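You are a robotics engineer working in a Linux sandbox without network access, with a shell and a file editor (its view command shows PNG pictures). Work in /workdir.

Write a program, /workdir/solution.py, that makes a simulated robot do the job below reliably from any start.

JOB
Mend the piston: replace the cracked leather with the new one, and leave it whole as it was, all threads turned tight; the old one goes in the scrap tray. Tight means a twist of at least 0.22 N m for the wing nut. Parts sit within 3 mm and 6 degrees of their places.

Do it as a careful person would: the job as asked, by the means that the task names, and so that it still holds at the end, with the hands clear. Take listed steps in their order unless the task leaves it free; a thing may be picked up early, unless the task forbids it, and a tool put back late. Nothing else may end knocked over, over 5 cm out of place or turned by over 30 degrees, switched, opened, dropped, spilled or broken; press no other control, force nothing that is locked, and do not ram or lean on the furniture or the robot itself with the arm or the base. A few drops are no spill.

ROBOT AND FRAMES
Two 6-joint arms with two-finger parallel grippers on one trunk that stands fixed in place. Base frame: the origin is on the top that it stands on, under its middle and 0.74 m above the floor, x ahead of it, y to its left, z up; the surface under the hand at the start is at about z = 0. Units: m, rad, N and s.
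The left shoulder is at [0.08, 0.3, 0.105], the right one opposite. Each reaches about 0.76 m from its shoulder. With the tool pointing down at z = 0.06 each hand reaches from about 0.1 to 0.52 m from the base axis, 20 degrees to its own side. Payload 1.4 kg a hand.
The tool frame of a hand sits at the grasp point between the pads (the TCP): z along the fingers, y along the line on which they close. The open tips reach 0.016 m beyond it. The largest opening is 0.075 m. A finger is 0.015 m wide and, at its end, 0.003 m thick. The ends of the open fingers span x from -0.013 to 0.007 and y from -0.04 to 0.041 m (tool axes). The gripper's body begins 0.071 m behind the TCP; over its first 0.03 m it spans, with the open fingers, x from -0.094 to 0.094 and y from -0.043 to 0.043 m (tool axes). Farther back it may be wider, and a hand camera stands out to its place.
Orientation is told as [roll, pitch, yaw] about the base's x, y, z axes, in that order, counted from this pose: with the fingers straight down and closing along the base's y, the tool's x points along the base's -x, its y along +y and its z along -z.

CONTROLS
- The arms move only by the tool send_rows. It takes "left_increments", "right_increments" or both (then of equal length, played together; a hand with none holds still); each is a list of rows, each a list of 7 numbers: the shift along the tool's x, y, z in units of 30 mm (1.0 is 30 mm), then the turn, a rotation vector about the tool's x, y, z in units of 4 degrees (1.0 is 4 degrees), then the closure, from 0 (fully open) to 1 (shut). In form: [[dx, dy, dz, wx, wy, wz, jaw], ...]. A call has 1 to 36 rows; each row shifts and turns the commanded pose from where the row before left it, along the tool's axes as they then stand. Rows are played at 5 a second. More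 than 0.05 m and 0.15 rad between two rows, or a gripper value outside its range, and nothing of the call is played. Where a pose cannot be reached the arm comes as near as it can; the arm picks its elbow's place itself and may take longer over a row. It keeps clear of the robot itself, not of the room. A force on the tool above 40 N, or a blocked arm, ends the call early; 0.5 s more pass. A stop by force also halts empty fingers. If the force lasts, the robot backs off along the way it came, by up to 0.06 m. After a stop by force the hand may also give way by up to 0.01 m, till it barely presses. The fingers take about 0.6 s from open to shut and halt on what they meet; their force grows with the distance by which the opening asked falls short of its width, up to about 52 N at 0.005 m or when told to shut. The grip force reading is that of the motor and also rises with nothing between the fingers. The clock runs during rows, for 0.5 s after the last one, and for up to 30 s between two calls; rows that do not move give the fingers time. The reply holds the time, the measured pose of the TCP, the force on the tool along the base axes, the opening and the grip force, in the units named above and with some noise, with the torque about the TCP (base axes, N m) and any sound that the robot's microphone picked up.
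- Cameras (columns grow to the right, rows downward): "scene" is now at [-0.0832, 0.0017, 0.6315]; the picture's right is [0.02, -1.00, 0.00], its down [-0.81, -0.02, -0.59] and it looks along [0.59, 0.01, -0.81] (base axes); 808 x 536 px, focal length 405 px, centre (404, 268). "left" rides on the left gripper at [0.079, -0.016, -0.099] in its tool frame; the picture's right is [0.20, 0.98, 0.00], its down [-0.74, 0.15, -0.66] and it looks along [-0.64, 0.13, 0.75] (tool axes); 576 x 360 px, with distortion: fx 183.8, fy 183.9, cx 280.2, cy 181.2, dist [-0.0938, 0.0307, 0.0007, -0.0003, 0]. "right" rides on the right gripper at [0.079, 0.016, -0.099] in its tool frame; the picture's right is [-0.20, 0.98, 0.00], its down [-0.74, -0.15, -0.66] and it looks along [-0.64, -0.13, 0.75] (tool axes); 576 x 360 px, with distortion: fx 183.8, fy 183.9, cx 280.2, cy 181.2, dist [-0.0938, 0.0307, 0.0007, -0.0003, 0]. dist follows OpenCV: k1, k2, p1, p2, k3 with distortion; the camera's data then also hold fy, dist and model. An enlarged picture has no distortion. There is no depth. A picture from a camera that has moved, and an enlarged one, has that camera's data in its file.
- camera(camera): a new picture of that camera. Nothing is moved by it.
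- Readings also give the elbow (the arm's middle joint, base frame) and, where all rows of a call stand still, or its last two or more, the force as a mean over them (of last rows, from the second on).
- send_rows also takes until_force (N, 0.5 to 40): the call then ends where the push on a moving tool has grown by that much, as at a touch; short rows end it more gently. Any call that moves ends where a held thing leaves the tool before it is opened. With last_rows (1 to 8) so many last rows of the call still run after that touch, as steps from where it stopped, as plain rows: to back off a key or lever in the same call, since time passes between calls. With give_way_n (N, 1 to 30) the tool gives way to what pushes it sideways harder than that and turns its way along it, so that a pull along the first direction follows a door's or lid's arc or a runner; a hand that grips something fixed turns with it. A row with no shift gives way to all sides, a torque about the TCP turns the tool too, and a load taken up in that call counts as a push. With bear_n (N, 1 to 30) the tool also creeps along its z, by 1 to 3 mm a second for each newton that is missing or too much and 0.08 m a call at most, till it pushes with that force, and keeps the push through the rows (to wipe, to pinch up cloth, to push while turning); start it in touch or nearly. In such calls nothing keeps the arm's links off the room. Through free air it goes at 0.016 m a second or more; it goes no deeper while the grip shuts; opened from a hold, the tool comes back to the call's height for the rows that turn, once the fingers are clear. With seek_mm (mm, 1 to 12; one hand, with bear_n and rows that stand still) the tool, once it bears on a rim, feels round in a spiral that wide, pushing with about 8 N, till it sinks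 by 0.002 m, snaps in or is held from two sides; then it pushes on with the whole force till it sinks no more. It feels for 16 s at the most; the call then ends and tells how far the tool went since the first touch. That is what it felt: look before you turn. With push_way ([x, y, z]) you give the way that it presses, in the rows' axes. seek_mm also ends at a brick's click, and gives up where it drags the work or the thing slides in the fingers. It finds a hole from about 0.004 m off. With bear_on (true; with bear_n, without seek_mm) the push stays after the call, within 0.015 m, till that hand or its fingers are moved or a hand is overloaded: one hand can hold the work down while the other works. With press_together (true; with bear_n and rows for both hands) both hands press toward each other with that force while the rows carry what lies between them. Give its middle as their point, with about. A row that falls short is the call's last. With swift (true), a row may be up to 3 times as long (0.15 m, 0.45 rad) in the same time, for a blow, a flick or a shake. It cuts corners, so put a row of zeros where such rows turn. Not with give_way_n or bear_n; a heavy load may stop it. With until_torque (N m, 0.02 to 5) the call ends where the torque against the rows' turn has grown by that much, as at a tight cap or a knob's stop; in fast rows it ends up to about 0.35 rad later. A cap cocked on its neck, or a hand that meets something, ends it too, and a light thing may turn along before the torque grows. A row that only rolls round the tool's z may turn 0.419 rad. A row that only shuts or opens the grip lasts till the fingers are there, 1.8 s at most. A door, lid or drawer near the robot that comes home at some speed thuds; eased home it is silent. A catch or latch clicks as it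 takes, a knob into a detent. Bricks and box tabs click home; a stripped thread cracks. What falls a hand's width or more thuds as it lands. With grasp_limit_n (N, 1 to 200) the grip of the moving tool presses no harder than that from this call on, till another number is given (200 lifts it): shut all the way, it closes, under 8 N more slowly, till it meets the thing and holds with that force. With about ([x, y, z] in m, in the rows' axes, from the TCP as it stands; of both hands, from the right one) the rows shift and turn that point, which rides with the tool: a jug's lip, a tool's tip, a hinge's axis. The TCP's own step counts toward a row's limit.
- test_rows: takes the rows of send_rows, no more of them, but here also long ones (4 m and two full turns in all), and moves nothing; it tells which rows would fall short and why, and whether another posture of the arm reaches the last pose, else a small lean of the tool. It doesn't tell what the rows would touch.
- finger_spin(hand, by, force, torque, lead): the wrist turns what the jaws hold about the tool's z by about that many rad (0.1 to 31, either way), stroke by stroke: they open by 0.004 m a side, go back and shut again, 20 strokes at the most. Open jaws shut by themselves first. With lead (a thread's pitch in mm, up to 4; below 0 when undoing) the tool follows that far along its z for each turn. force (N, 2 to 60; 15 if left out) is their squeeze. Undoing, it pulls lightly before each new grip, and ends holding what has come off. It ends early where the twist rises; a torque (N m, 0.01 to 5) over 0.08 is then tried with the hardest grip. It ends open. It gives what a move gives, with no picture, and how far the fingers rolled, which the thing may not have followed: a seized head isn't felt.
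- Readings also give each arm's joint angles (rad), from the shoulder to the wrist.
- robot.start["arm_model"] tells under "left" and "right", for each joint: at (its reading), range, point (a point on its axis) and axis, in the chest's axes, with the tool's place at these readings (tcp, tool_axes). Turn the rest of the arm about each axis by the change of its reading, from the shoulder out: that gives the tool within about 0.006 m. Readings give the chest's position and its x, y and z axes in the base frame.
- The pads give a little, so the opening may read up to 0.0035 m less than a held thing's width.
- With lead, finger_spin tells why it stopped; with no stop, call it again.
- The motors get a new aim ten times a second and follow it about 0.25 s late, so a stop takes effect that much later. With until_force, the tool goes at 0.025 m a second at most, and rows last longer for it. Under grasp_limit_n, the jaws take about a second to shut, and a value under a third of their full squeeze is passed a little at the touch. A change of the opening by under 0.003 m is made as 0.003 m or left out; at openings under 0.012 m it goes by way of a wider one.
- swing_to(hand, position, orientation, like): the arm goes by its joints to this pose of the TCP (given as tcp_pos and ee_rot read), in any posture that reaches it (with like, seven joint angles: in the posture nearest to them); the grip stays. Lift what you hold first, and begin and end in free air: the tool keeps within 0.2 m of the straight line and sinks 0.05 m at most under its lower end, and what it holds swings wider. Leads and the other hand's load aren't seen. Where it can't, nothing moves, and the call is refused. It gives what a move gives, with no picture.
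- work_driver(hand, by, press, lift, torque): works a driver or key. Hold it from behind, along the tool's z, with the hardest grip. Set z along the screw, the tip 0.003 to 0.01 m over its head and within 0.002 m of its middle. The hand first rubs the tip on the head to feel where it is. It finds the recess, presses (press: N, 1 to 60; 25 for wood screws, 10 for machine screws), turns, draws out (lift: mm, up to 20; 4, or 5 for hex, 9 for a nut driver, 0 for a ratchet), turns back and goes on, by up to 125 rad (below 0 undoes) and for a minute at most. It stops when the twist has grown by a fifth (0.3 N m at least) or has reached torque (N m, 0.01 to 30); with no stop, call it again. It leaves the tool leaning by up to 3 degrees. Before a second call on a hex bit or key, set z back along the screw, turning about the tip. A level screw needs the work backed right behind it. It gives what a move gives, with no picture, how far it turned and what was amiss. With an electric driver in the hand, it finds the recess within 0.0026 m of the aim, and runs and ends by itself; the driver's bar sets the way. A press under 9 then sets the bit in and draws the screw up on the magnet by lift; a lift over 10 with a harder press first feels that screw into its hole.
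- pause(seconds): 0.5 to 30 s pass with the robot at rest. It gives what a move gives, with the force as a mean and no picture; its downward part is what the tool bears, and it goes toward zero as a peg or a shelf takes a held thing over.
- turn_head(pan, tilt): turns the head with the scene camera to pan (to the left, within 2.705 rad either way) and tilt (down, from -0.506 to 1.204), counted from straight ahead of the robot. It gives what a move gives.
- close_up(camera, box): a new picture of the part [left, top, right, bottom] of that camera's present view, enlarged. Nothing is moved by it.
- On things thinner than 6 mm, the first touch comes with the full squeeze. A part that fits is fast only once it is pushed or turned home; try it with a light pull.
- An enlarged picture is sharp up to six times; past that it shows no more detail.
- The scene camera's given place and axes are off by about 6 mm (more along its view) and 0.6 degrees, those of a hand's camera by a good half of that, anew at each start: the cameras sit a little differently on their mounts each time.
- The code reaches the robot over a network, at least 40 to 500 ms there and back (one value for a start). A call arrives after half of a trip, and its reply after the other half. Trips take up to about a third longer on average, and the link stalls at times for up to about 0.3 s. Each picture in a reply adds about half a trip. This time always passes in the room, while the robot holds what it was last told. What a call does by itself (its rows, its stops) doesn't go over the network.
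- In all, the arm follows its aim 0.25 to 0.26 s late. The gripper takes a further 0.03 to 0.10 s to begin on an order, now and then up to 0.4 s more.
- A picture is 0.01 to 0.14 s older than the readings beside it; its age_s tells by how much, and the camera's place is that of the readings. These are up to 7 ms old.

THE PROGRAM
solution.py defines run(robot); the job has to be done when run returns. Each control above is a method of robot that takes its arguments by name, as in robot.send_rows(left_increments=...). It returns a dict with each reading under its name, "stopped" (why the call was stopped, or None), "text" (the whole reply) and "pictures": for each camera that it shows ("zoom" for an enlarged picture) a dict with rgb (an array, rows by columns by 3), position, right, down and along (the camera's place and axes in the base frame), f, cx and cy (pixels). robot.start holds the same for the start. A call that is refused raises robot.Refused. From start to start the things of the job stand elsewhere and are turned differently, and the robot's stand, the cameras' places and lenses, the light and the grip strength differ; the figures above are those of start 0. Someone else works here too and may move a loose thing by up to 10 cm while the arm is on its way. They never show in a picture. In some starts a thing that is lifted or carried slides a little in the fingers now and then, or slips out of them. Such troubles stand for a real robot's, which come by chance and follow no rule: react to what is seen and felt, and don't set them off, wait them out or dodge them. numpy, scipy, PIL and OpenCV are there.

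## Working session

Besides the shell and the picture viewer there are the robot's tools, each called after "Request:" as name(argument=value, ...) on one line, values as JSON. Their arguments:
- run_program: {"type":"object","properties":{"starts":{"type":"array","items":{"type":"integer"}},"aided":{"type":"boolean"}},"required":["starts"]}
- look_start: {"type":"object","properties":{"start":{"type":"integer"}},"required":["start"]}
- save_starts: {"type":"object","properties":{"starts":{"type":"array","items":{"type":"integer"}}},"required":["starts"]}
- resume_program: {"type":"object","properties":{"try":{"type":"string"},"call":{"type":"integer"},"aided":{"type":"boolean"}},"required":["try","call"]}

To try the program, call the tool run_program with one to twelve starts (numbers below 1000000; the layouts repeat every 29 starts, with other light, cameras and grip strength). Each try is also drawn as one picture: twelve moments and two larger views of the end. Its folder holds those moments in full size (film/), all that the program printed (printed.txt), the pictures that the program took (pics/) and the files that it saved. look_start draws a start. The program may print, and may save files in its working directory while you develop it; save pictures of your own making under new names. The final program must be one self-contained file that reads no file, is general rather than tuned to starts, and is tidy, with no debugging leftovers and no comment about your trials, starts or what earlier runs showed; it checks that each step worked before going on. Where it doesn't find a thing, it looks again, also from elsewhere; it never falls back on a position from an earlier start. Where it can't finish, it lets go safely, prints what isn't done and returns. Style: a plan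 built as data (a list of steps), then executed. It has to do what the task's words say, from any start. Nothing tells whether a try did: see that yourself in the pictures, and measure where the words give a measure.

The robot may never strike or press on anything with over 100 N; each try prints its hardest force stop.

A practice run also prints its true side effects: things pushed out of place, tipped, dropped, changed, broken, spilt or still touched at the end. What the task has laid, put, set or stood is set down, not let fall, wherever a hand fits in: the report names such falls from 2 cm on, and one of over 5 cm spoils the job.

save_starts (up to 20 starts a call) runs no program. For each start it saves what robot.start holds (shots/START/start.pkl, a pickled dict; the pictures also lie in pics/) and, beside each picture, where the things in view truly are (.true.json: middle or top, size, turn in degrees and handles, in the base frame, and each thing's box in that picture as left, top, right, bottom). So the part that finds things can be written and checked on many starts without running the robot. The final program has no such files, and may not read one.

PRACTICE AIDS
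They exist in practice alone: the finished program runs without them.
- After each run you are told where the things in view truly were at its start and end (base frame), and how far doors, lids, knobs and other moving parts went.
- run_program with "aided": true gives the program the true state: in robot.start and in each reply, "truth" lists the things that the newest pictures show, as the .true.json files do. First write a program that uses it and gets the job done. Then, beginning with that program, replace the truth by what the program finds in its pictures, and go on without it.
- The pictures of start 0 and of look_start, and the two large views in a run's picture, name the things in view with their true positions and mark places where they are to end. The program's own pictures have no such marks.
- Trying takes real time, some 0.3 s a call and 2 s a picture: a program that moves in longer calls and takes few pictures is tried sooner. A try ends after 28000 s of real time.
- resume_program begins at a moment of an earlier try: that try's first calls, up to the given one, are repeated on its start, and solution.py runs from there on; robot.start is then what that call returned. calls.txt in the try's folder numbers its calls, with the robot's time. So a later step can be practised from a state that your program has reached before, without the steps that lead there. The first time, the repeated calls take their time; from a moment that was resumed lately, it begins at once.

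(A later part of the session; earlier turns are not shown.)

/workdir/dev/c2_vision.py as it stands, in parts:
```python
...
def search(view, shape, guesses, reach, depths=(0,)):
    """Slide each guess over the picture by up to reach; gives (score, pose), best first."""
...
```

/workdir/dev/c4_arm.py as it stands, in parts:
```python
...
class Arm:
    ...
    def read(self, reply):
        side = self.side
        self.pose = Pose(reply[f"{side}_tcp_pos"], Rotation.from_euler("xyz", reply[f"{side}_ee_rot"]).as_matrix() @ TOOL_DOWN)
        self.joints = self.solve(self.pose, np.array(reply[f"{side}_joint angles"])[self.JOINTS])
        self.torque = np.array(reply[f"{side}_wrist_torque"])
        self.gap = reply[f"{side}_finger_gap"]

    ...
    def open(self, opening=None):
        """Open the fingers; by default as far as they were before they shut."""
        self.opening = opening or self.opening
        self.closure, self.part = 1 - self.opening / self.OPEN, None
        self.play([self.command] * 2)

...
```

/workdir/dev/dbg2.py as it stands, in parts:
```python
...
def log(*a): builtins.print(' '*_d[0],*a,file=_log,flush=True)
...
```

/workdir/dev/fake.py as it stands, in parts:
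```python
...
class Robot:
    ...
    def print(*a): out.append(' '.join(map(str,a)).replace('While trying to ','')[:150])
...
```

```bash
cd /workdir/dev; cat ctx.sh lg.sh resume.py x1.py; ./ctx.sh 030_start94 "> strip" 0 70 | cut -c1-170
```

```text
#!/bin/bash
# ctx.sh run pattern before after [nth]
sed 's/^ *//;s/ B \[.*//;s/ sl .*//;s/ Tz [^ ]*//;s/  */ /g;s/\[ /[/g;s/While trying to //;s/ t=.*//' /workdir/runs/$1/log.txt | grep -v '^> go\|^> free_spot' | cut -c1-140 > /tmp/ctx.txt
n=$(grep -n "$2" /tmp/ctx.txt | sed -n "${5:-1}p" | cut -d: -f1)
sed -n "$((n-$3)),$((n+$4))p" /tmp/ctx.txt; echo =====
#!/bin/bash
# lg.sh run from to [exclude]
sed -n "/$2/,/$3/p" /workdir/runs/*$1/log.txt | cut -c1-200 | sed 's/^ *//;s/ B \[.*//;s/ sl .*//;s/ Tz [^ ]*//;s/  */ /g;s/\[ /[/g;s/While trying to //;s/ t=.*//' | grep -v "${4:-ZZZ}"

def resumed(robot):
    st=dict(robot.pause(seconds=.5)); st['arm_model']={'left': {'at': [0.00855, 0.43197, 0.00017, 1.31388, 1.41424, 1.56434, 0.0096], 'range': [[-2.58309, 3.01942], [-1.53589, 2.05949], [0.0, 0.0], [0.03491, 3.05433], [-1.53589, 1.53589], [0.03491, 3.10669], [-2.05949, 2.05949]], 'point': [[0.06, 0.3, -0.0409], [0.08, 0.2998, 0.0], [0.08, 0.2998, 0.0], [0.1905, 0.2989, 0.2398], [0.4422, 0.2967, 0.2562], [0.4803, 0.2964, 0.1815], [0.4402, 0.2965, 0.1469]], 'axis': [[0.0, 0.0, -1.0], [0.0085, 1.0, 0.0], [0.0, 0.0, 0.0], [0.0085, 1.0, 0.0], [0.0085, 1.0, 0.0], [0.9998, -0.0085, -0.0185], [0.0186, 0.0063, 0.9998]], 'slides': [False, False, False, False, False, False, False], 'tcp': [0.3938, 0.2957, 0.0167], 'tool_axes': [[-0.9998, -0.001, 0.0186], [-0.0011, 1.0, -0.0062], [-0.0186, -0.0063, -0.9998]]}, 'right': {'at': [0.00768, 0.44436, 0.0, 1.28491, 1.42855, 1.56382, 0.01414], 'range': [[-2.58309, 3.01942], [-1.53589, 2.05949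], [0.0, 0.0], [0.03491, 3.05433], [-1.53589, 1.53589], [0.03491, 3.10669], [-2.05949, 2.05949]], 'point': [[0.06, -0.3, -0.0409], [0.08, -0.2998, 0.0], [0.08, -0.2998, 0.0], [0.1935, -0.2989, 0.2384], [0.4449, -0.297, 0.259], [0.4832, -0.2967, 0.1844], [0.4431, -0.2968, 0.1497]], 'axis': [[0.0, 0.0, 1.0], [-0.0077, 1.0, 0.0], [0.0, 0.0, 0.0], [-0.0077, 1.0, 0.0], [-0.0077, 1.0, 0.0], [-0.9998, -0.0077, 0.0162], [-0.0163, 0.0069, -0.9998]], 'slides': [False, False, False, False, False, False, False], 'tcp': [0.397, -0.2956, 0.0195], 'tool_axes': [[-0.9998, 0.0064, 0.0163], [0.0065, 1.0, 0.0068], [-0.0163, 0.0069, -0.9998]]}}
    st['pictures']={c:robot.camera(camera=c)['pictures'][c] for c in ('left','right','scene')}
    robot.start=st
def sync(a,pose):
    r=a.robot.swing_to(hand=a.side,position=[float(v) for v in pose.p],orientation=[float(v) for v in Rotation.from_matrix(pose.R@TOOL_DOWN).as_euler('xyz')])
    a.read(r); a.command=pose; show(a,'sync',pose)
def run(robot):
    resumed(robot); job=Job(robot); a=job.arms[1]; a.closure=1-.053/.075; a.adrift=True; a.resync()
    def rep(w):
        log(w,'gap %.1f'%(a.gap*1e3),a.reply['right_gripper_force']); a.zoom(a.pose(np.array([[0,0,.01]])),.045)
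    rep('start')
    for g in (.047,.041):
        a.closure=1-g/.075; a.play([a.command]*3); rep(g)
    for f in (3,5):
        a.closure=1; a.play([a.command]*2,grasp_limit_n=f); rep(f); a.play([a.command]*5); rep(f)
    job.retire(a); rep('retired')
    job.go(a,Pose((.3,-.3,.05),hand_axes(0,25*DEG))); rep('low')
    for f in (8,15,30):
        a.closure=1; a.play([a.command]*8,grasp_limit_n=f); rep(f)
    a.open(.064); rep('open'); pickle.dump(SHOTS,open('shots.pkl','wb'))
> strip
> lift_off valve seat in the cracked leather
mv l 29 P[288 146 198] err [-2.3 1.8 -0.7] 0.1 F [1.2 -1.3 1.4] gap 71.8
see 056 rod3 0.82 at [293.9 145.4 158. ] d [2.3 0.6 0.4] ax [-0.2 0.2]
mv l 9 P[293 147 113] err [-1.6 -0.3 2.7] 0.2 F [-0.3 -0.8 0.4] gap 71.8
see 057 rod3 0.87 at [291.3 145.8 157.7] d [-2.6 0.4 -0.2] ax [-0. -0.]
mv l 1 P[290 147 106] err [0.3 0. -0.7] 0.3 F [0.1 0.4 0.5] gap 71.8
see 058 rod3 0.84 at [290.8 145.7 157.8] d [-0.5 -0.1 0.1] ax [-0. -0.1]
shut gap 46.8 46.8
mv l 23 P[289 147 218] err [0.4 -0.8 1.9] 1.0 F [-1. 1.5 -3.8] gap 46.8
see 059 pair 0.69 at [293.6 146.5 186.6] d [-0.5 0.7 0.2] ax [0.1 -0. ]
see 059 seat 0.68 at [293.9 146.3 189.4] d [-0.1 0.7 -0. ] ax [-0.1 -0. ]
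> meeting
< meeting (P[280 -120 140],0,-0.7854)
mv l 30 P[278 -87 142] err [-2.5 -0.2 9.7] 2.0 F [0.2 1. -0.7] gap 46.8
see 060 pair 0.73 at [276.8 -121.5 149.5] d [-0.5 0.9 -1.3] ax [0. 0.1]
see 060 seat 0.68 at [277.3 -118.7 149.4] d [-0. 0.9 -1.5] ax [-0.1 0.1]
mv r 15 P[273 -194 155] err [0.7 -0.5 -0.9] 0.5 F [-0.2 -0.3 0.2] gap 75.0
see 061 pair 0.60 at [273. -122.7 146.9] d [-3.8 2.6 -1.1] ax [-0.8 -2.3]
mv r 10 P[270 -147 150] err [-1.5 1.1 1.9] 0.3 F [1.8 -2.3 0.1] gap 75.0
see 062 pair 0.52 at [266.9 -120.8 151.1] d [-6. -4.2 1.9] ax [-1.6 -0.8]
mv r 5 P[264 -123 154] err [-0.9 -0.1 -0.2] 0.2 F [1.7 -0.7 0. ] gap 75.0
see 063 pair 0.54 at [266.9 -119.8 152.4] d [-0. -1.2 1. ] ax [-0.3 -0.3]
mv r 1 P[264 -122 155] err [-0.3 0.3 -0.6] 0.3 F [-1.8 0.8 -0.9] gap 75.0
shut gap 55.0 14.2
TEXT stopped in row 4 (right hand): the held thing left the tool; the commanded pose is now the measured one
mv r 2 P[265 -130 155] err [-0.3 -0. -1.5] 0.5 F [-0.1 1.3 0.5] gap 50.3
mv r 2 P[265 -133 155] err [-0.2 0.1 -1.7] 0.8 F [-2. 1.4 -0.7] gap 49.8
shut gap 48.2 6.4
TEXT heard: thud stopped in row 9 (right hand): the held thing left the tool; the commanded pose is now the measured one
see 064 pair 0.49 at [276.7 -122.2 139.8] d [-0.4 3.3 -0.3] ax [-0.1 -0.6]
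see 064 seat 0.88 at [276.5 -119.1 139.9] d [-0.5 3.2 -0.2] ax [-0.1 -0.6]
!!! pull the cracked leather off the valve seat: the cracked leather slipped from the fingers.
> recover
> strip
> set_aside valve seat
> park left left
< free_spot P[303 475 31]
mv r 15 P[250 -389 160] err [-0.1 -0.3 -2.2] 0.7 F [0.1 -0.4 -1.6] gap 75.0
mv l 46 P[303 475 66] err [0.5 -0.3 2.1] 0.9 F [-1.4 -0.3 -2.1] gap 46.8
see 065 seat 0.92 at [303.8 474.5 38.6] d [-0.4 -6.3 1.5] ax [-0.1 0.5]
> set_down left P[299 480 30]
mv l 5 P[299 480 48] err [3.8 -2.3 2.6] 0.6 F [0.1 0.2 -0.6] gap 46.8
mv l 2 P[299 480 45] err [3.9 -2.2 2.1] 0.6 F [0.6 -0.4 -0.6] gap 46.8
mv l 2 P[299 480 42] err [2.6 -0.5 0.4] 0.4 F [-0.6 -1.7 -2.1] gap 46.8
mv l 1 P[299 480 39] err [3. 0. 1.4] 0.3 F [0.4 0. -1.7] gap 46.8
mv l 2 P[299 480 36] err [2.9 0.2 3.6] 0.3 F [0.6 0.6 -1.1] gap 46.8
mv l 2 P[299 480 33] err [3.2 0.3 3.4] 0.4 F [0.3 -0.1 2.3] gap 46.8
mv l 2 P[299 480 30] err [3. 0.6 6.2] 0.4 F [0.3 -1.4 5.9] gap 46.8
mv l 2 P[299 480 27] err [3.1 0.3 9.1] 0.5 F [0.1 -0.8 6.3] gap 46.8
mv l 1 P[302 480 36] err [1. -1.1 0.6] 0.4 F [-0.7 -1.1 -2.3] gap 46.8
mv l 6 P[305 481 93] err [-1.1 -3.2 -3. ] 1.2 F [-0.7 0.7 -1.5] gap 71.7
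see 066 seat 0.95 at [304. 482.3 5.5] d [1.6 2.5 -1.2] ax [-1. -2.]
> scrap
> find cracked leather
mv l 9 P[250 389 160] err [-0.9 -1.6 -2.2] 1.2 F [-0.9 0.4 -1.2] gap 71.7
mv r 14 P[177 -189 140] err [-1.3 -1.2 2. ] 0.3 F [1.4 0. 0.7] gap 75.0
see 068 old 0.76 at [237.7 -192.5 4.2] d [-0.5 0.4 1.1] ax [-0.2 -0.9]
see 069 old 0.76 at [237.6 -192.4 4.2] d [-1.2 0.4 1.9] ax [0.2 -0.7]
see 070 old 0.47 at [231.7 -192.6 29. ] d [-6.5 -1.6 -6. ] ax [2.9 0.2]
see 071 old 0.48 at [232.3 -192.8 28.2] d [-8.4 0.3 -12.9] ax [-2.4 -3.5]
< find P[238 -192 4]
> pick_up right cracked leather .
mv r 24 P[258 -212 72] err [2.6 1.1 0.4] 0.5 F [-0.1 0.9 0.7] gap 24.6
see 072 old 0.79 at [246.7 -209.1 8.8] d [9.1 -16.4 5.5] ax [-3.8 1.5]
mv r 4 P[265 -228 45] err [-2.3 0.7 1.1] 0.6 F [1.4 0.1 0.9] gap 24.6
see 073 old 0.66 at [244.4 -213.1 9.8] d [-2.1 -3.9 1.3] ax [-0.2 0.5]
mv r 4 P[263 -232 29] err [-0.2 0.6 -0.4] 0.1 F [0.3 -1. 3.2] gap 24.6
see 074 old 0.69 at [242.3 -212.8 9.5] d [-2.2 0.3 -0.1] ax [0.1 0.1]
shut gap 3.8 35.2
mv r 7 P[263 -231 64] err [2.8 -1.2 0.6] 0.5 F [0.9 0.7 -0.9] gap 3.8
=====
```

```bash
cd /workdir/dev; for r in 027_* 029_* 030_*; do :; done; for d in ../runs/027_* ../runs/029_* ../runs/030_*; do r=$(basename $d); echo "== $r"; sed 's/^ *//;s/ B \[.*//;s/ sl .*//;s/ Tz [^ ]*//;s/  */ /g;s/\[ /[/g;s/While trying to //;s/ t=.*//' $d/log.txt | awk '/> meeting/{f=1} f&&/^shut/{g=1} g{print} /> set_aside valve seat/{if(f)exit}' | grep -v '^see\|^>' | sed 's/TEXT //;s/; the commanded.*//;s/ err .* F / F /' | cut -c1-90 | head -9; done 2>&1 | head -170
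```

```text
== 027_start30
== 027_start32
shut gap 55.9 9.7
stopped in row 4 (right hand): the held thing left the tool
stopped in row 4 (right hand): the held thing left the tool
mv r 5 P[259 -16 202] F [1. 1.4 -0.4] gap 48.6
mv r 5 P[259 -26 202] F [1.1 0.4 1.1] gap 48.6
shut gap 32.7 7.6
mv r 5 P[260 -72 204] F [0.2 0.5 0.1] gap 32.7
== 027_start35
shut gap 49.9 9.4
mv r 4 P[250 -16 218] F [0.3 3.1 0.2] gap 48.6
mv r 5 P[250 -24 217] F [0.3 1.7 0.5] gap 51.1
mv r 5 P[251 -33 217] F [0.6 1.8 -1. ] gap 51.1
shut gap 11.3 33.8
mv r 5 P[252 -79 213] F [1.1 1.9 1.6] gap 11.7
== 027_start41
== 027_start46
shut gap 48.6 2.4
mv r 3 P[308 -5 197] F [0.3 0.5 -0.7] gap 48.4
mv r 5 P[308 -13 197] F [1. 1.1 -0.9] gap 48.4
mv r 5 P[308 -23 197] F [1.9 1.2 0.1] gap 48.4
shut gap 31.9 7.7
mv r 5 P[308 -69 199] F [0.6 -0.1 0.4] gap 31.9
== 027_start47
shut gap 55.9 9.1
mv r 4 P[217 -7 238] F [-0.1 1.6 1.1] gap 50.4
stopped in row 5 (right hand): the held thing left the tool
stopped in row 5 (right hand): the held thing left the tool
stopped in row 2 (right hand): the held thing left the tool
stopped in row 2 (right hand): the held thing left the tool
shut gap 50.2 6.8
mv r 7 P[217 -71 232] F [0.4 -0.2 0. ] gap 32.3
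== 027_start50
shut gap 54.9 12.8
stopped in row 5 (right hand): the held thing left the tool
stopped in row 5 (right hand): the held thing left the tool
mv r 5 P[250 -16 213] F [-0.2 4.2 -1.4] gap 48.9
mv r 7 P[249 -26 212] F [1.4 1.7 -0.1] gap 51.0
shut gap 9.3 29.1
mv r 5 P[248 -72 210] F [1.7 1.6 0.1] gap 11.7
== 027_start55
shut gap 55.4 14.1
stopped in row 4 (right hand): the held thing left the tool
stopped in row 4 (right hand): the held thing left the tool
mv r 5 P[359 64 145] F [1.2 0.6 -1.1] gap 49.6
mv r 6 P[359 54 145] F [2.1 0.8 -0.8] gap 49.6
shut gap 33.6 6.5
mv r 5 P[362 8 145] F [0.8 1.5 -0.6] gap 33.6
== 029_start58
shut gap 49.5 6.2
mv r 3 P[258 -55 209] F [0.6 1.1 -1.2] gap 48.5
mv r 2 P[258 -58 209] F [0. 1.4 -1.7] gap 48.5
mv r 2 P[258 -61 209] F [0.9 0.2 0. ] gap 48.5
shut gap 33.2 6.6
mv r 8 P[259 -85 208] F [2. 0.1 0.5] gap 33.2
mv r 4 P[259 -120 207] F [1.4 0.7 -0.9] gap 33.2
== 029_start60
shut gap 54.7 14.8
stopped in row 4 (right hand): the held thing left the tool
mv r 2 P[281 -53 194] F [-0.2 0.8 0.6] gap 49.6
shut gap 43.5 5.6
mv r 9 P[282 -80 193] F [0.6 0.5 -0.6] gap 32.6
mv r 4 P[284 -115 192] F [-0.8 1.5 0.1] gap 32.6
== 029_start63
shut gap 54.0 12.6
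stopped in row 4 (left hand): the held thing left the tool
mv l 2 P[343 -22 158] F [1.8 -1.3 -0.8] gap 49.4
mv l 2 P[343 -19 158] F [1.3 -1.9 -2.5] gap 49.2
shut gap 48.4 10.1
mv l 8 P[344 5 156] F [0.5 -0.7 -1.9] gap 35.6
heard: thud stopped in row 1 (left hand): the held thing left the tool
!!! pull the cracked leather off the valve seat: stopped in row 1 (left hand): the held th
== 029_start66
shut gap 55.4 15.0
mv r 3 P[238 -5 218] F [-0.2 2.2 -0.5] gap 50.3
mv r 2 P[238 -8 218] F [0.6 1.4 0.1] gap 50.3
stopped in row 3 (right hand): the held thing left the tool
shut gap 43.7 5.3
stopped in row 5 (right hand): the held thing left the tool
mv r 5 P[237 -70 217] F [0.5 0.6 -0.2] gap 12.1
== 029_start72
== 029_start75
shut gap 54.9 14.1
mv r 3 P[307 -3 193] F [1.1 1.7 0.3] gap 50.5
mv r 2 P[307 -6 193] F [0.8 -0.2 -0.9] gap 50.5
shut gap 49.6 5.2
mv r 9 P[308 -33 195] F [1. 1.1 0.5] gap 32.9
mv r 4 P[309 -67 197] F [0.8 1. 0. ] gap 32.9
== 029_start79
== 029_start84
shut gap 55.4 14.5
stopped in row 4 (right hand): the held thing left the tool
mv r 2 P[243 -94 193] F [-1.2 1.3 -2. ] gap 50.0
mv r 2 P[243 -97 193] F [-1.6 0.2 -0.8] gap 49.8
shut gap 32.1 7.0
mv r 8 P[244 -121 194] F [-1.1 1.3 -0.5] gap 32.1
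mv r 4 P[245 -156 194] F [-2.2 1.6 -0.5] gap 32.1
== 030_start101
shut gap 55.5 16.0
stopped in row 4 (right hand): the held thing left the tool
mv r 3 P[296 -51 206] F [1.6 4.4 -0.8] gap 47.4
mv r 4 P[296 -54 206] F [-0.7 0.9 -1.5] gap 49.0
mv r 3 P[296 -57 206] F [1.9 2.7 -0.8] gap 48.7
shut gap 48.4 5.8
mv r 8 P[297 -78 206] F [2. 1.1 -1.1] gap 31.9
mv r 4 P[298 -113 206] F [1. 0.1 -1. ] gap 31.9
== 030_start105
shut gap 51.3 0.1
mv r 3 P[263 -126 138] F [0.8 1. -1. ] gap 49.5
mv r 2 P[263 -129 138] F [-1.7 1.1 -0.7] gap 48.3
mv r 2 P[263 -132 138] F [0.1 0.5 -1.7] gap 48.3
shut gap 45.3 7.2
stopped in row 9 (right hand): the held thing left the tool
mv r 4 P[263 -191 137] F [0.2 1.5 -0.8] gap 0.0
== 030_start108
shut gap 48.4 1.8
mv r 3 P[296 -87 176] F [1.3 1.5 -1.2] gap 49.8
mv r 2 P[296 -90 176] F [-0.9 1.2 0.3] gap 49.7
shut gap 46.3 7.0
mv r 9 P[295 -117 174] F [-1.8 1. 1.9] gap 33.5
mv r 4 P[295 -152 172] F [-1.9 1. 0. ] gap 33.6
== 030_start110
shut gap 55.3 14.3
mv r 3 P[288 -133 144] F [-1.7 2.2 -0.5] gap 50.5
mv r 2 P[288 -136 144] F [-0.6 2.1 -1.2] gap 50.5
mv r 3 P[288 -139 144] F [-2.3 2.1 -1.1] gap 50.3
stopped in row 2 (right hand): the held thing left the tool
stopped in row 1 (right hand): the held thing left the tool
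shut gap 47.8 2.9
mv r 8 P[289 -163 144] F [-2.1 1. 1.1] gap 10.4
!!! pull the cracked leather off the valve seat: the cracked leather slipped from the fing
== 030_start88
shut gap 55.3 15.2
stopped in row 5 (right hand): the held thing left the tool
mv r 2 P[282 -134 149] F [-0.8 1.7 -2. ] gap 50.0
shut gap 29.7 7.1
mv r 9 P[281 -161 150] F [-0.9 2.2 -1.4] gap 30.1
mv r 4 P[280 -196 151] F [-0.2 -0.5 -0.9] gap 30.1
!!! pull the cracked leather off the valve seat: the valve seat in the cracked leather is 
< meeting (P[280 -120 140],0,-0.7854)
mv r 15 P[250 -389 160] F [0.4 0.3 -1.2] gap 30.1
== 030_start90
shut gap 52.9 17.3
stopped in row 3 (right hand): the held thing left the tool
mv r 2 P[300 -48 202] F [-1.9 0.1 -0.1] gap 50.3
shut gap 44.0 6.1
stopped in row 5 (right hand): the held thing left the tool
mv r 5 P[301 -110 204] F [1.3 0.4 0.4] gap 11.1
== 030_start92
shut gap 54.4 13.9
stopped in row 5 (left hand): the held thing left the tool
mv l 2 P[338 -20 156] F [0. -1.5 1.9] gap 49.7
shut gap 49.3 8.9
mv l 9 P[338 7 155] F [0.5 -1.2 -1. ] gap 31.8
mv l 4 P[338 42 152] F [1.4 -2. 0. ] gap 31.7
== 030_start94
shut gap 55.0 14.2
stopped in row 4 (right hand): the held thing left the tool
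mv r 2 P[265 -130 155] F [-0.1 1.3 0.5] gap 50.3
mv r 2 P[265 -133 155] F [-2. 1.4 -0.7] gap 49.8
shut gap 48.2 6.4
heard: thud stopped in row 9 (right hand): the held thing left the tool
!!! pull the cracked leather off the valve seat: the cracked leather slipped from the fing
== 030_start96
shut gap 55.1 15.8
stopped in row 4 (right hand): the held thing left the tool
mv r 2 P[272 -139 144] F [-1.7 2.5 -1.8] gap 49.9
mv r 3 P[272 -142 144] F [-0.7 1.6 -1.6] gap 49.9
shut gap 48.7 6.1
```

```bash
cd /workdir/dev; cat ov.py; python3 ov.py 030_start94 3 520 060 061 062 063 064
```

```text
import sys,glob,pickle,cv2,numpy as np
# ov.py run cols width ids...
r=sys.argv[1]; d=sorted(glob.glob('/workdir/runs/*'+r if '_' in r else '/workdir/runs/%03d_*'%int(r)))[-1]; cols=int(sys.argv[2]); w=int(sys.argv[3]); S=pickle.load(open(d+'/shots.pkl','rb')); ims=[]
ids=[]
for a in sys.argv[4:]: ids+=list(range(int(a.split('-')[0]),int(a.split('-')[-1])+1))
for i in ids:
    n='%03d'%i; im=(255*(cv2.imread(d+'/'+n+'.jpg')/255.)**.7).astype(np.uint8); k=w/im.shape[1]; im=cv2.resize(im,None,fx=k,fy=k,interpolation=cv2.INTER_AREA)[:int(w*.667)]
    for j,(name,q,p,R,px) in enumerate(S[n]['fits']):
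        for u in px[::2].astype(float):
            x,y=int((u[0]+.5)*k),int((u[1]+.5)*k)
            if y<im.shape[0] and x<im.shape[1]: im[y,x]=[(0,255,0),(255,255,0),(255,0,255)][j%3]
    cv2.putText(im,n+' '+' '.join('%s %.2f'%f[:2] for f in S[n]['fits']),(2,12),0,.4,(0,255,255),1); ims.append(im)
h=max(i.shape[0] for i in ims); W=np.zeros((h*((len(ims)+cols-1)//cols),w*cols,3),np.uint8)
for k,i in enumerate(ims): W[k//cols*h:k//cols*h+i.shape[0],k%cols*w:k%cols*w+i.shape[1]]=i[:,:w]
cv2.imwrite('/tmp/m.png',W)
```

View /tmp/m.png

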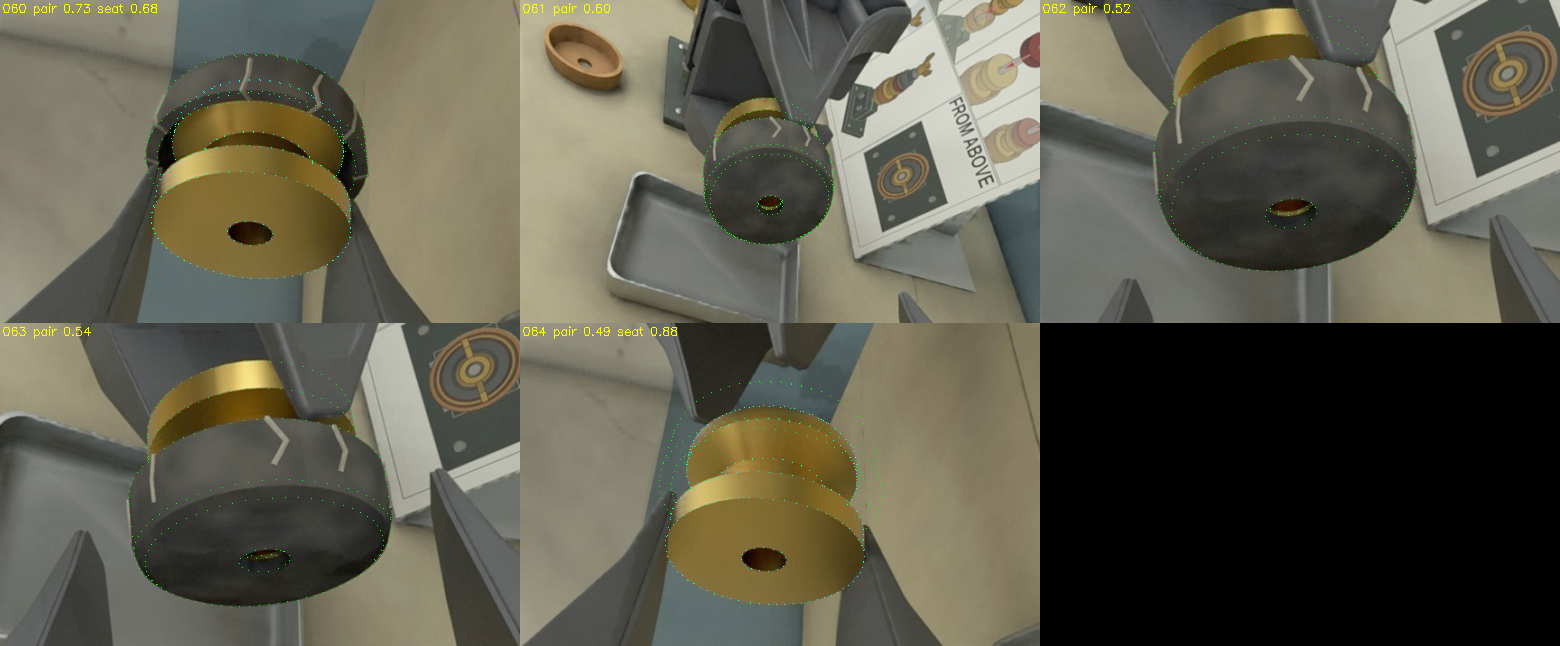

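```bash
cd /workdir/dev; for r in 030_start90 030_start110 030_start96 030_start101 030_start105 030_start88 030_start92 029_start66 027_start35; do n=$(awk '/> meeting/{f=1} f&&/shut gap/{g=1} g&&/ see /{print $2; exit}' ../runs/$r/log.txt); python3 ov.py $r 1 500 $((10#$n)); cp /tmp/m.png /tmp/s_$r.png; done; python3 -c "
import cv2,numpy as np,glob
ims=[]
for f in sorted(glob.glob('/tmp/s_0*.png')):
    i=cv2.imread(f); cv2.putText(i,f[7:-4],(2,30),0,.5,(0,0,255),1); ims.append(i)
cv2.imwrite('/tmp/m.png',np.vstack([np.hstack(ims[k:k+3]) for k in (0,3,6)]))"
```

```text
(no output)
```

View /tmp/m.png

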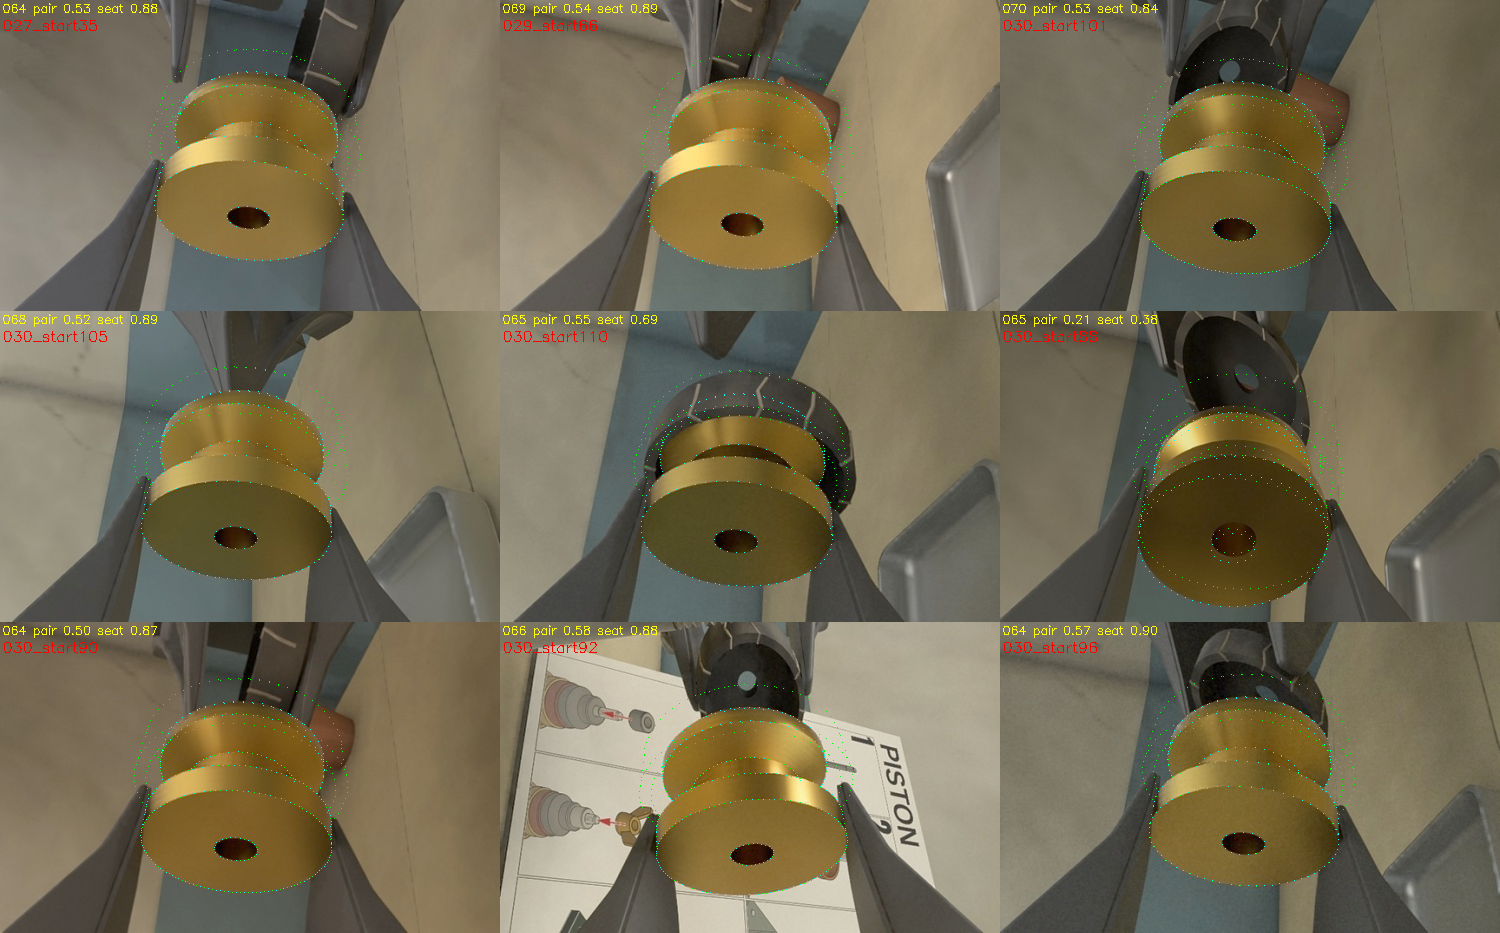

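```bash
cd /workdir/dev; ./ctx.sh 030_start108 "> fit valve disc" 0 62 | awk '/> align/{f=1} f' | cut -c1-120; cat off.py
```

```text
> align -0.5839
mv l 18 P[287 147 206] err [-3.6 1.7 -3.3] 1.2 F [0.1 -0.7 0.5] gap 42.3
see 110 disc 0.87 at [289.2 146.5 183.3] d [3.5 0.6 -2.3] ax [0.2 0.1]
see 110 rod3 0.81 at [292.2 145.6 158.6] d [1.1 0.1 -0.3] ax [0.3 -0.1]
FOOT [-4.3 1.4 178.8]
> enter -0.5839
> touch_down -0.5839 0 0.009 0.002
mv l 5 P[288 147 180] err [2. -0.7 0.7] 0.5 F [1.7 -1. 1.5] gap 42.3
see 111 disc 0.90 at [296.2 144. 161.5] d [2.3 0.4 -1.9] ax [0. 0.2]
see 111 rod3 0.81 at [290.7 146.4 158.7] d [-1.5 0.7 0.1] ax [0. -0.]
FOOT [3.2 -1.3 156.4]
mv l 1 P[287 147 180] err [1.3 -0.3 -0. ] 0.3 F [0. -1. 1.] gap 42.3
see 112 disc 0.89 at [294.5 144.9 161.1] d [2.7 0.4 -1.7] ax [0.1 -0.2]
see 112 rod3 0.81 at [290.7 146.3 158.8] d [-0. -0.1 0.1] ax [0. 0.1]
FOOT [1.5 -0.2 156.1]
mv l 1 P[287 147 180] err [0.5 -0. -0.1] 0.3 F [1.3 -0.6 1. ] gap 42.3
see 113 disc 0.87 at [293.3 145.7 160.5] d [2.1 0.7 -2.3] ax [0.1 0.3]
see 113 rod3 0.80 at [290.6 146.4 158.6] d [-0.1 0.1 -0.2] ax [0. 0.]
FOOT [0.3 0.4 155.7]
mv l 7 P[287 147 167] err [-1.3 -1.5 7.5] 1.3 F [1.1 -0.6 4.8] gap 42.3
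mv l 22 P[288 147 167] err [-1.8 -0.6 0.6] 0.5 F [1.4 -0.7 1.8] gap 42.3
mv l 4 P[288 146 160] err [-1.3 0.7 7.2] 0.8 F [0. 0.3 4.3] gap 42.1
mv l 3 P[286 147 180] err [0.1 0.3 -2.9] 0.1 F [-1.5 1.1 -2.2] gap 42.1
> touch_down -0.5839 0.0015 0.009 0.002
mv l 1 P[288 146 180] err [-1.1 -1.6 -2.4] 0.5 F [-0.3 1.5 -1.2] gap 42.1
see 114 disc 0.46 at [290. 145. 167.9] d [-0.7 0.5 7.8] ax [-0.3 -0. ]
see 114 rod3 0.80 at [290. 145.3 158.4] d [-0.7 -1.1 -0.2] ax [-0.1 -0. ]
FOOT [-1.9 0.6 163.1]
mv l 2 P[291 143 170] err [-1. -0.5 3. ] 0.4 F [-0.5 0.7 3.7] gap 42.3
see 115 disc 0.49 at [291.9 142.9 163.8] d [2.1 0.1 -1.7] ax [2.3 -0.6]
see 115 rod3 0.82 at [289.8 145.3 158.1] d [-0.2 -0. -0.4] ax [-0. -0.]
FOOT [-0. -1.4 159.3]
mv l 1 P[291 143 170] err [-1. 1.1 3.8] 0.6 F [0.3 -0.5 5. ] gap 42.3
see 116 disc 0.51 at [283.3 146.6 158.8] d [-6.4 -2.9 -6.6] ax [6.5 -0.9]
see 116 rod3 0.83 at [290.2 146.6 158.8] d [0.5 1.3 0.8] ax [0.1 0.1]
FOOT [-9.1 1.1 153.9]
mv l 2 P[299 143 177] err [-1. -1.3 -2.9] 0.4 F [0.1 -0.2 1.1] gap 42.1
see 117 disc 0.48 at [292.8 140.4 167.4] d [4.7 -2.1 7.3] ax [-0.8 1.8]
see 117 rod3 0.80 at [289.6 147.1 159. ] d [-0.6 0.5 0.2] ax [0. -0.1]
FOOT [1.3 -5.6 161.4]
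mv l 2 P[298 147 169] err [0.1 -4.5 4.3] 1.5 F [0.2 -0.9 3.1] gap 42.3
see 118 disc 0.48 at [288.1 146.1 170.1] d [-4.3 1.8 3.3] ax [-0.1 0.2]
see 118 rod3 0.83 at [289.5 146.4 159. ] d [-0.1 -0.7 0.1] ax [-0. -0.1]
FOOT [-3.1 0.6 164.2]
mv l 11 P[304 141 152] err [3. 2.1 -4.4] 1.0 F [0.2 1.3 0.7] gap 42.1
mv l 3 P[303 141 145] err [3.6 0.8 -2.7] 0.7 F [1.7 -0.2 1.2] gap 42.1
see 119 disc 0.48 at [293.1 153.3 138.7] d [-4.1 5.3 -1.4] ax [0.1 0.6]
see 119 rod3 0.78 at [287.5 145.5 158.8] d [-2. -0.9 -0.2] ax [0.1 0.2]
FOOT [2.7 9.1 133.1]
mv l 5 P[304 132 124] err [4.8 1.6 -2.1] 1.2 F [1.5 1. 1.5] gap 42.1
see 120 disc 0.47 at [302.8 140.6 122.9] d [10.9 0.5 3.1] ax [-2.9 -2.2]
see 120 rod3 0.81 at [286.4 145.6 158.1] d [-1.1 0.1 -0.6] ax [0.2 0. ]
=====
import pickle,glob,os,sys,json
_d=os.getcwd(); os.chdir('/tmp')
exec(''.join(open(f).read() for f in sorted(glob.glob('/workdir/dev/c[1-9]_*.py'))))
os.chdir(_d); np.set_printoptions(precision=2,suppress=True,linewidth=200)
class Fake:
    def __init__(s,n): s.start=pickle.load(open(f'/workdir/shots/{n}/start.pkl','rb')); s.truth={t['name']:t for t in json.load(open(f'/workdir/shots/{n}/pics/000_scene.true.json'))['things']}
def load(run,name):
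    d=glob.glob('/workdir/runs/%03d_*'%run)[0] if isinstance(run,int) else '/workdir/runs/'+run
    S=pickle.load(open(d+'/shots.pkl','rb')); name=[k for k in S if k.startswith(name)][0]; m=S[name]
    m['rgb']=cv2.imread(d+'/'+name+'.png')[...,::-1].copy(); v=View(m); v.poses=[Pose(*p) for p in m['poses']]; v.extra=m['extra']; return v
def draw(v,fits,k=1):
    im=cv2.resize((255*(v.rgb/255.)**.7).astype(np.uint8),None,fx=k,fy=k,interpolation=cv2.INTER_CUBIC)
    for s,p in fits:
        for u in v.outline(s,p)[1]: im[int(round((u[1]+.5)*k-.5)),int(round((u[0]+.5)*k-.5))]=(0,255,0)
    return im
def save(ims,cols,f='/tmp/m.png'):
    h=max(i.shape[0] for i in ims); w=max(i.shape[1] for i in ims); W=np.zeros((h*((len(ims)+cols-1)//cols),w*cols,3),np.uint8)
    for k,i in enumerate(ims): W[k//cols*h:k//cols*h+i.shape[0],k%cols*w:k%cols*w+i.shape[1]]=i
    cv2.imwrite(f,W[...,::-1])
def shot(run,n):
    d=sorted(glob.glob('/workdir/runs/*'+run))[-1]; m=pickle.load(open(d+'/shots.pkl','rb'))['%03d'%n]; m['rgb']=cv2.imread(d+'/%03d.jpg'%n)[...,::-1].copy(); v=View(m); v.fits=[(f[0],f[1],Pose(f[2],f[3])) for f in m['fits']]; return v
```

```bash
cd /workdir/dev; cat fake.py
```

```text
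# offline stand-in: kinematics + crude contacts, perfect vision
import sys,os,pickle,json,glob,time
os.makedirs('/tmp/fk%d'%os.getpid(),exist_ok=True); os.chdir('/tmp/fk%d'%os.getpid())
exec(''.join(open(f).read() for f in sorted(glob.glob('/workdir/dev/c[1-9]_*.py'))))
np.set_printoptions(precision=1,suppress=True,linewidth=200)
class Robot:
    class Refused(Exception): pass
    def __init__(s,n,seed=0,events=''):
        s.start=pickle.load(open(f'/workdir/shots/{n}/start.pkl','rb')); T={t['name']:t for t in json.load(open(f'/workdir/shots/{n}/pics/000_scene.true.json'))['things']}
        tp=lambda k,d=0: Pose([*T[k]['centre'][:2],0],rotation(Z*(T[k]['yaw']+d)*DEG))
        s.rod=Pose(tp('wing nut').p); s.w={NEW:tp('new leather'),TRAY:tp('scrap tray'),LEAFLET:tp('piston leaflet',90)@Pose([-.0965,0,0])}
        for p in (OLD,SEAT,DISC,WEIGHT,COLLAR): s.w[p]=s.rod.raised(p.seat)
        s.w[NUT]=tp('wing nut').raised(.142); s.turn=0.; s.engaged=True; s.joined=True
        s.k={d:Arm(s,d,{}) for d in ('left','right')}; s.hold={'left':None,'right':None}; s.t=0; s.calls=0; s.pics=0; s.rng=np.random.default_rng(seed); s.events=events; s.tz=0; s.minroom=(1,''); s.note=[]; s.carried=0
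        for a in s.k.values(): a.q=a.joints.copy(); a.qc=a.q.copy(); a.cl=0
    def onrod(s,p): return apart(s.w[p].p,s.rod.p)<.006 and s.w[p].p[2]<.152
    def held(s,d,tool):
        h=s.hold[d]
        if not h: return
        p,rel=h; new=tool@rel
        if p is NUT and s.engaged:
            old=s.w[NUT]; dy=wrap(np.arctan2(new.R[1,0],new.R[0,0])-np.arctan2(old.R[1,0],old.R[0,0])); s.turn+=dy
            z=.142+s.turn*PITCH/2/np.pi; s.w[NUT]=Pose(s.rod([0,0,z]),rotation(Z*dy)@old.R); s.tz=(.07 if dy<0 else -.1)+max(0,.25-s.turn*1.1)*(dy<=0)
            if z>.152: s.engaged=False; s.hold[d]=(p,tool.inverse()@s.w[NUT])
            return
        if p is NUT and apart(new.p,s.rod.p)<.002 and new.p[2]<.151: s.engaged=True; s.turn=.009/PITCH*2*np.pi; s.w[NUT]=Pose(s.rod([0,0,.151]),swing(new.axis,Z)@new.R); return
        if p is OLD and s.joined and norm(new.p-s.w[SEAT].raised(-.003).p)>.005: s.joined=False
        if p is SEAT and s.joined and 'r' in s.events and s.onrod(OLD): s.joined=False
        s.w[p]=new
        if p is SEAT and s.joined and not any(x and x[0] is OLD for x in s.hold.values()): s.w[OLD]=new.raised(-.003)
    def fall(s,p):
        f=s.w[p]
        if p is NUT and s.engaged: return
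        if apart(f.p,s.rod.p)<.004 and f.p[2]<.153: z=p.seat; s.w[p]=s.rod.raised(z); drop=f.p[2]-z
        else:
            low=f(p.points)[:,2].min()-(.003 if p is SEAT and s.joined else 0); drop=low; q=f.p.copy(); up=np.sign(f.axis[2])
            if low>.02:
                while True:
                    q=f.p+s.rng.normal(size=3)*.05
                    if apart(q,s.rod.p)>.1 and .12<q[0]<.4 and all(apart(q,o.p)>.06 for k,o in s.w.items() if k is not p) and all(apart(q,a.base)>.13 for a in s.k.values()): break
                if 'f' in s.events: up=s.rng.choice([1,-1])
                elif p is not OLD: up=1
            s.w[p]=Pose([*q[:2],(0 if up>0 else p.height)+(.003 if p is SEAT and s.joined and up>0 else 0)],swing(f.axis,Z*up+1e-6)@f.R)
            side=[x for x in p.fallen if abs(x.axis[2])<.8]
            if side and not (p is SEAT and s.joined):
                if low>.02 and 'l' in s.events and s.rng.random()<.6: s.w[p]=side[s.rng.integers(len(side))].shifted(q*[1,1,0])
                elif low<=.02 and abs(f.axis[2])<.7: x=max(side,key=lambda x:x.axis@f.axis); s.w[p]=x.shifted(p.base(f)*[1,1,0])
            if low>.02 and s.w[p].axis[2]<.8: s.note.append('lies %.0f'%(np.degrees(np.arccos(s.w[p].axis[2]))))
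        if p is SEAT and s.joined: s.w[OLD]=s.w[p].raised(-.003)
        if drop>.01: s.note.append('fall %s %.0f'%(p.name,drop*1e3))
    def send_rows(s,left_increments=None,right_increments=None,**o):
        d='left' if left_increments else 'right'; a=s.k[d]; s.calls+=1; s.t+=.7; stop=None
        rows=left_increments or right_increments; assert len(rows)<=36
        for r in rows:
            r=np.array(r); assert norm(r[:3])*.03<=.05 and norm(r[3:6])*4*DEG<=.15 and 0<=r[6]<=1; s.t+=.2
            a.command=a.command@Pose(r[:3]*.03,rotation(r[3:6]*4*DEG)); a.qc=a.solve(a.command,a.qc)
            assert a.slack(a.qc)>-1e-3,'limit'
            h=s.hold[d]; a.part=h and h[0]; sag=a.sag(a.qc); a.part=None
            a.q=np.clip(a.q,a.qc-sag-a.FRICTION,a.qc-sag+a.FRICTION); tool=a.forward(a.q)[0]
            if h:
                f=tool@h[1]; low=f(h[0].points)[:,2].min()-(h[0].seat if apart(f.p,s.rod.p)<.006 else 0)
                if low<0 and not(h[0] is NUT and s.engaged): tool=tool.shifted(-Z*low)
            a.pose=tool; s.held(d,tool)
            for p in (NEW,TRAY,SEAT,DISC,WEIGHT,COLLAR,NUT):
                if 'm' in s.events and s.w[p].p[2]<.01 and not (h and h[0] is p) and .1<norm(tool.p-s.w[p].p)<.15 and s.rng.random()<.015 and not(p is TRAY and apart(s.w[OLD].p,s.w[p].p)<.07):
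                    q=s.w[p].p+rotation(Z*s.rng.random()*7)@X*s.rng.uniform(.05,.1); r_=.07*(p is TRAY)
                    if apart(q,s.rod.p)>.1+r_ and .1<q[0]<.42 and all(apart(q,o.p)>.06+r_+.07*(k is TRAY) for k,o in s.w.items() if k is not p) and all(apart(q,a.base)>.12+r_ for a in s.k.values()) and s.w[LEAFLET].inverse()(q)[0]<-.04-r_: s.w[p]=Pose(q,s.w[p].R); s.note.append('moved '+p.name)
            if h and 's' in s.events and not(h[0] is NUT and s.engaged) and s.rng.random()<.003 and not (h[0] is OLD and s.joined):
                s.hold[d]=None; s.fall(h[0]); a.gap=(1-a.cl)*.075; stop='the held thing left the tool'; a.command=tool; a.qc=a.q.copy(); s.note.append('slip '+h[0].name); break
            if r[6]!=a.cl:
                gap=(1-r[6])*.075
                if r[6]>a.cl and not h:
                    tip=tool(TIP); a.gap=gap
                    for p in (NUT,COLLAR,WEIGHT,DISC,SEAT,NEW,OLD):
                        if abs(s.w[p].axis[2])<.8:
                            if norm(tip-s.w[p](Z*p.fallen_grip.tips))<.022: s.hold[d]=(p,tool.inverse()@s.w[p]); a.gap=p.fallen_grip.width; break
                            continue
                        if s.w[p].axis[2]<0 and p not in (NEW,OLD) and norm(tip-s.w[p](Z*p.fallen_grip.tips))<.012: s.hold[d]=(p,tool.inverse()@s.w[p]); a.gap=p.fallen_grip.width; break
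                        l=s.w[p].inverse()(tip); wall=p in(NEW,OLD) and abs(np.hypot(*l[:2])-.0265)<.006
                        if (np.hypot(*l[:2])<.012 or wall) and -.005<l[2]<p.height+.003 and not(p is SEAT and (l[2]<.01 and s.joined)):
                            s.hold[d]=(p,tool.inverse()@s.w[p]); a.gap=max(gap,.0036 if wall else p.grip.width if p not in (NEW,OLD) else .05); break
                elif r[6]<a.cl:
                    a.gap=gap; s.hold[d]=None
                    if h and not(h[0] is OLD and s.joined) and not any(x and x[0] is h[0] for x in s.hold.values()): s.fall(h[0])
                a.cl=r[6]
            own=np.vstack(a.bulk(a.q,a.gap)[:2])
            for name,ob in (('leaflet',LEAFLET.bulk_at(s.w[LEAFLET])),)+((('piston',piston_with(*[p for p in (OLD,NEW,SEAT,DISC,WEIGHT,COLLAR,NUT) if s.onrod(p)]).bulk_at(s.rod)),) if apart(tool(TIP),s.rod.p)>.04 else ()):
                s.minroom=min(s.minroom,(round(float(((cdist(own[:,:3],ob[:,:3])-ob[:,3]).min(1)-own[:,3]).min()),3),name,s.step))
        return s.reply(stop)
    def reply(s,stop=None):
        R={'stopped':stop,'text':'','t':s.t}
        for d,a in s.k.items():
            q=np.zeros(7); q[a.JOINTS]=a.q
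            R.update({d+'_tcp_pos':a.pose.p,d+'_ee_rot':Rotation.from_matrix(a.pose.R@TOOL_DOWN).as_euler('xyz'),d+'_joint angles':q,d+'_wrist_torque':[0,0,s.tz],d+'_finger_gap':a.gap})
        return R
    def swing_to(s,hand,position,orientation,like):
        a=s.k[hand]; a.command=Pose(position,Rotation.from_euler('xyz',orientation).as_matrix()@TOOL_DOWN); return s.reply()
    def truth(s,shape):
        if shape is FINGERS.shape: return []
        if shape is VISE.shape: return [s.rod]
        if shape is PAIR.shape: return [s.w[OLD]] if s.joined else []
        for t,p in s.w.items():
            if shape is t.shape or shape is getattr(t,'gripped',0): return [] if t is SEAT and s.joined else [p]
        return [s.rod]
def zoom(self,points,margin):
    R.pics+=1; v=View.__new__(View); v.__dict__.update(self.whole.__dict__); v.covers=[]; return v
Camera.zoom=zoom
View.warmth=lambda s,pts: 1. if apart(pts.mean(0),R.w[NEW].p)<.01 else 0.
def locate(view,shape,guesses,reach,depth,tilt=0):
    for p in R.truth(shape):
        for g in guesses:
            if norm(p.p-g.p)<1.3*reach+.002 and angle(p.axis,g.axis)<.5 and view.shows(view.project(p.p+p.axis*.01*(1+9*(p is R.rod)))):
                if shape.round: return .8,Pose(p.p,swing(g.axis,p.axis)@g.R)
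                return .8,(p if p.R[:,0]@g.R[:,0]>=0 else p@Pose(R=rotation(Z*np.pi)))
    return .1,guesses[0]
def refine(views,shape,pose,tilt=0): return .8,pose
def scan(view,shape,stances,middle,reach,spacing):
    return [p for p in R.truth(shape) if (abs(p.p[:2]-np.array(middle)[:2])<np.array(reach)+.03).all() and view.shows(view.project(p.p)) and min(angle(p.axis,s.axis) for s in stances)<.5]
def mk(w,f):
    def g(*a):
        R.step=w; return f(*a)
    return g
PLAN=[(w,mk(w,f),*a) for w,f,*a in PLAN]
if __name__=='__main__':
  for n in eval(sys.argv[1]):
    R=Robot(n%29,n,sys.argv[2] if len(sys.argv)>2 else ''); t0=time.time(); out=[]
    import builtins
    def print(*a): out.append(' '.join(map(str,a)).replace('While trying to ','')[:150])
    run(R)
    ok=all(R.onrod(p) and abs(R.w[p].p[2]-p.seat)<.002 and R.w[p].axis[2]>0 for p in (NEW,SEAT,DISC,WEIGHT,COLLAR,NUT)) and apart(R.w[OLD].p,R.w[TRAY].p)<.02
    builtins.print(n,'OK' if ok else 'FAIL','t %.0f calls %d pics %d cpu %.0f'%(R.t,R.calls,R.pics,time.time()-t0),R.minroom,R.note[-4:] if not ok else len(R.note),len(out) if ok else [o for k,o in enumerate(out[-8:-1]) if o not in out[-8:-1][:k]],flush=True)
```

```bash
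cd /workdir/dev; cat > en.py <<'E'
import sys,glob,re,collections
rows=collections.defaultdict(list)
for run in sys.argv[1:]:
  for d in sorted(glob.glob('/workdir/runs/%s_*'%run)):
    L=open(d+'/log.txt').read().split('\n'); part=None
    for i,l in enumerate(L):
        m=re.search(r'> fit (.*) t=',l)
        if m: part=m.group(1)
        if '> start_nut' in l: part='nut'
        if '> touch_down' in l:
            ind=len(l)-len(l.lstrip()); B=[]
            for k in L[i+1:]:
                if len(k)-len(k.lstrip())<=ind+2 and ('>' in k or '!!!' in k): break
                B.append(k)
            feet=[j for j,k in enumerate(B) if 'FOOT' in k and float(k.split('[')[1].rstrip(']').split()[2])>153]
            if not feet: continue
            j=feet[-1]
            for a,b in zip(feet,feet[1:]):
                if b-a>5: j=a; break
            e=lambda k:[float(v) for v in re.search(r'err \[([^\]]*)\]',k).group(1).split()]
            pre=[k for k in B[:j] if ' mv ' in k][-1]; post=[k for k in B[j:] if ' mv ' in k][:2]
            sp=len(post)>1 and int(post[1].split()[2])>15
            a,b=e(pre),e(post[0])
            rows[part].append('%s:%s%s%.1f'%(d.split('start')[1],'S' if sp else '','' if ' 0 0.00' in l else 'R',((a[0]-b[0])**2+(a[1]-b[1])**2)**.5)+'/%d'%len([f for f in feet if f<=j]))
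for p,r in rows.items(): print(p,' '.join(r))
E
python3 en.py 029 030
```

```text
new leather 101:0.1/2 105:S0.6/4 108:1.3/3 110:S0.9/5 90:0.7/1 92:2.8/1 94:1.4/2 96:S1.4/3 99:S0.5/2
valve seat 101:1.8/2 105:1.2/2 108:S1.2/4 108:SR1.6/1 108:R1.2/2 110:1.9/1 90:2.2/4 92:0.6/1 94:0.4/5 96:1.9/1 99:1.4/3
valve disc 101:S1.1/1 105:S1.3/4 105:SR1.5/3 105:R0.6/3 108:S2.3/3 108:R7.2/5 110:S1.5/4 90:1.1/2 92:1.5/3 94:1.6/2 96:2.5/1 99:2.6/4
valve weight 101:S1.8/2 101:SR1.3/2 101:R0.9/3 105:1.9/1 110:0.9/2 90:S2.4/4 90:SR0.4/1 90:R1.8/1 92:1.5/2 94:1.7/3 96:0.9/3 99:1.6/3
collar 101:1.3/4 105:1.5/2 110:0.7/1 90:1.6/4 92:1.4/1 94:1.4/3 96:0.8/2 99:1.3/5
nut 101:S0.5/3 105:S1.2/3 90:S3.4/4 92:S1.9/5 94:S1.6/2 96:S3.4/5 99:S0.0/3
```

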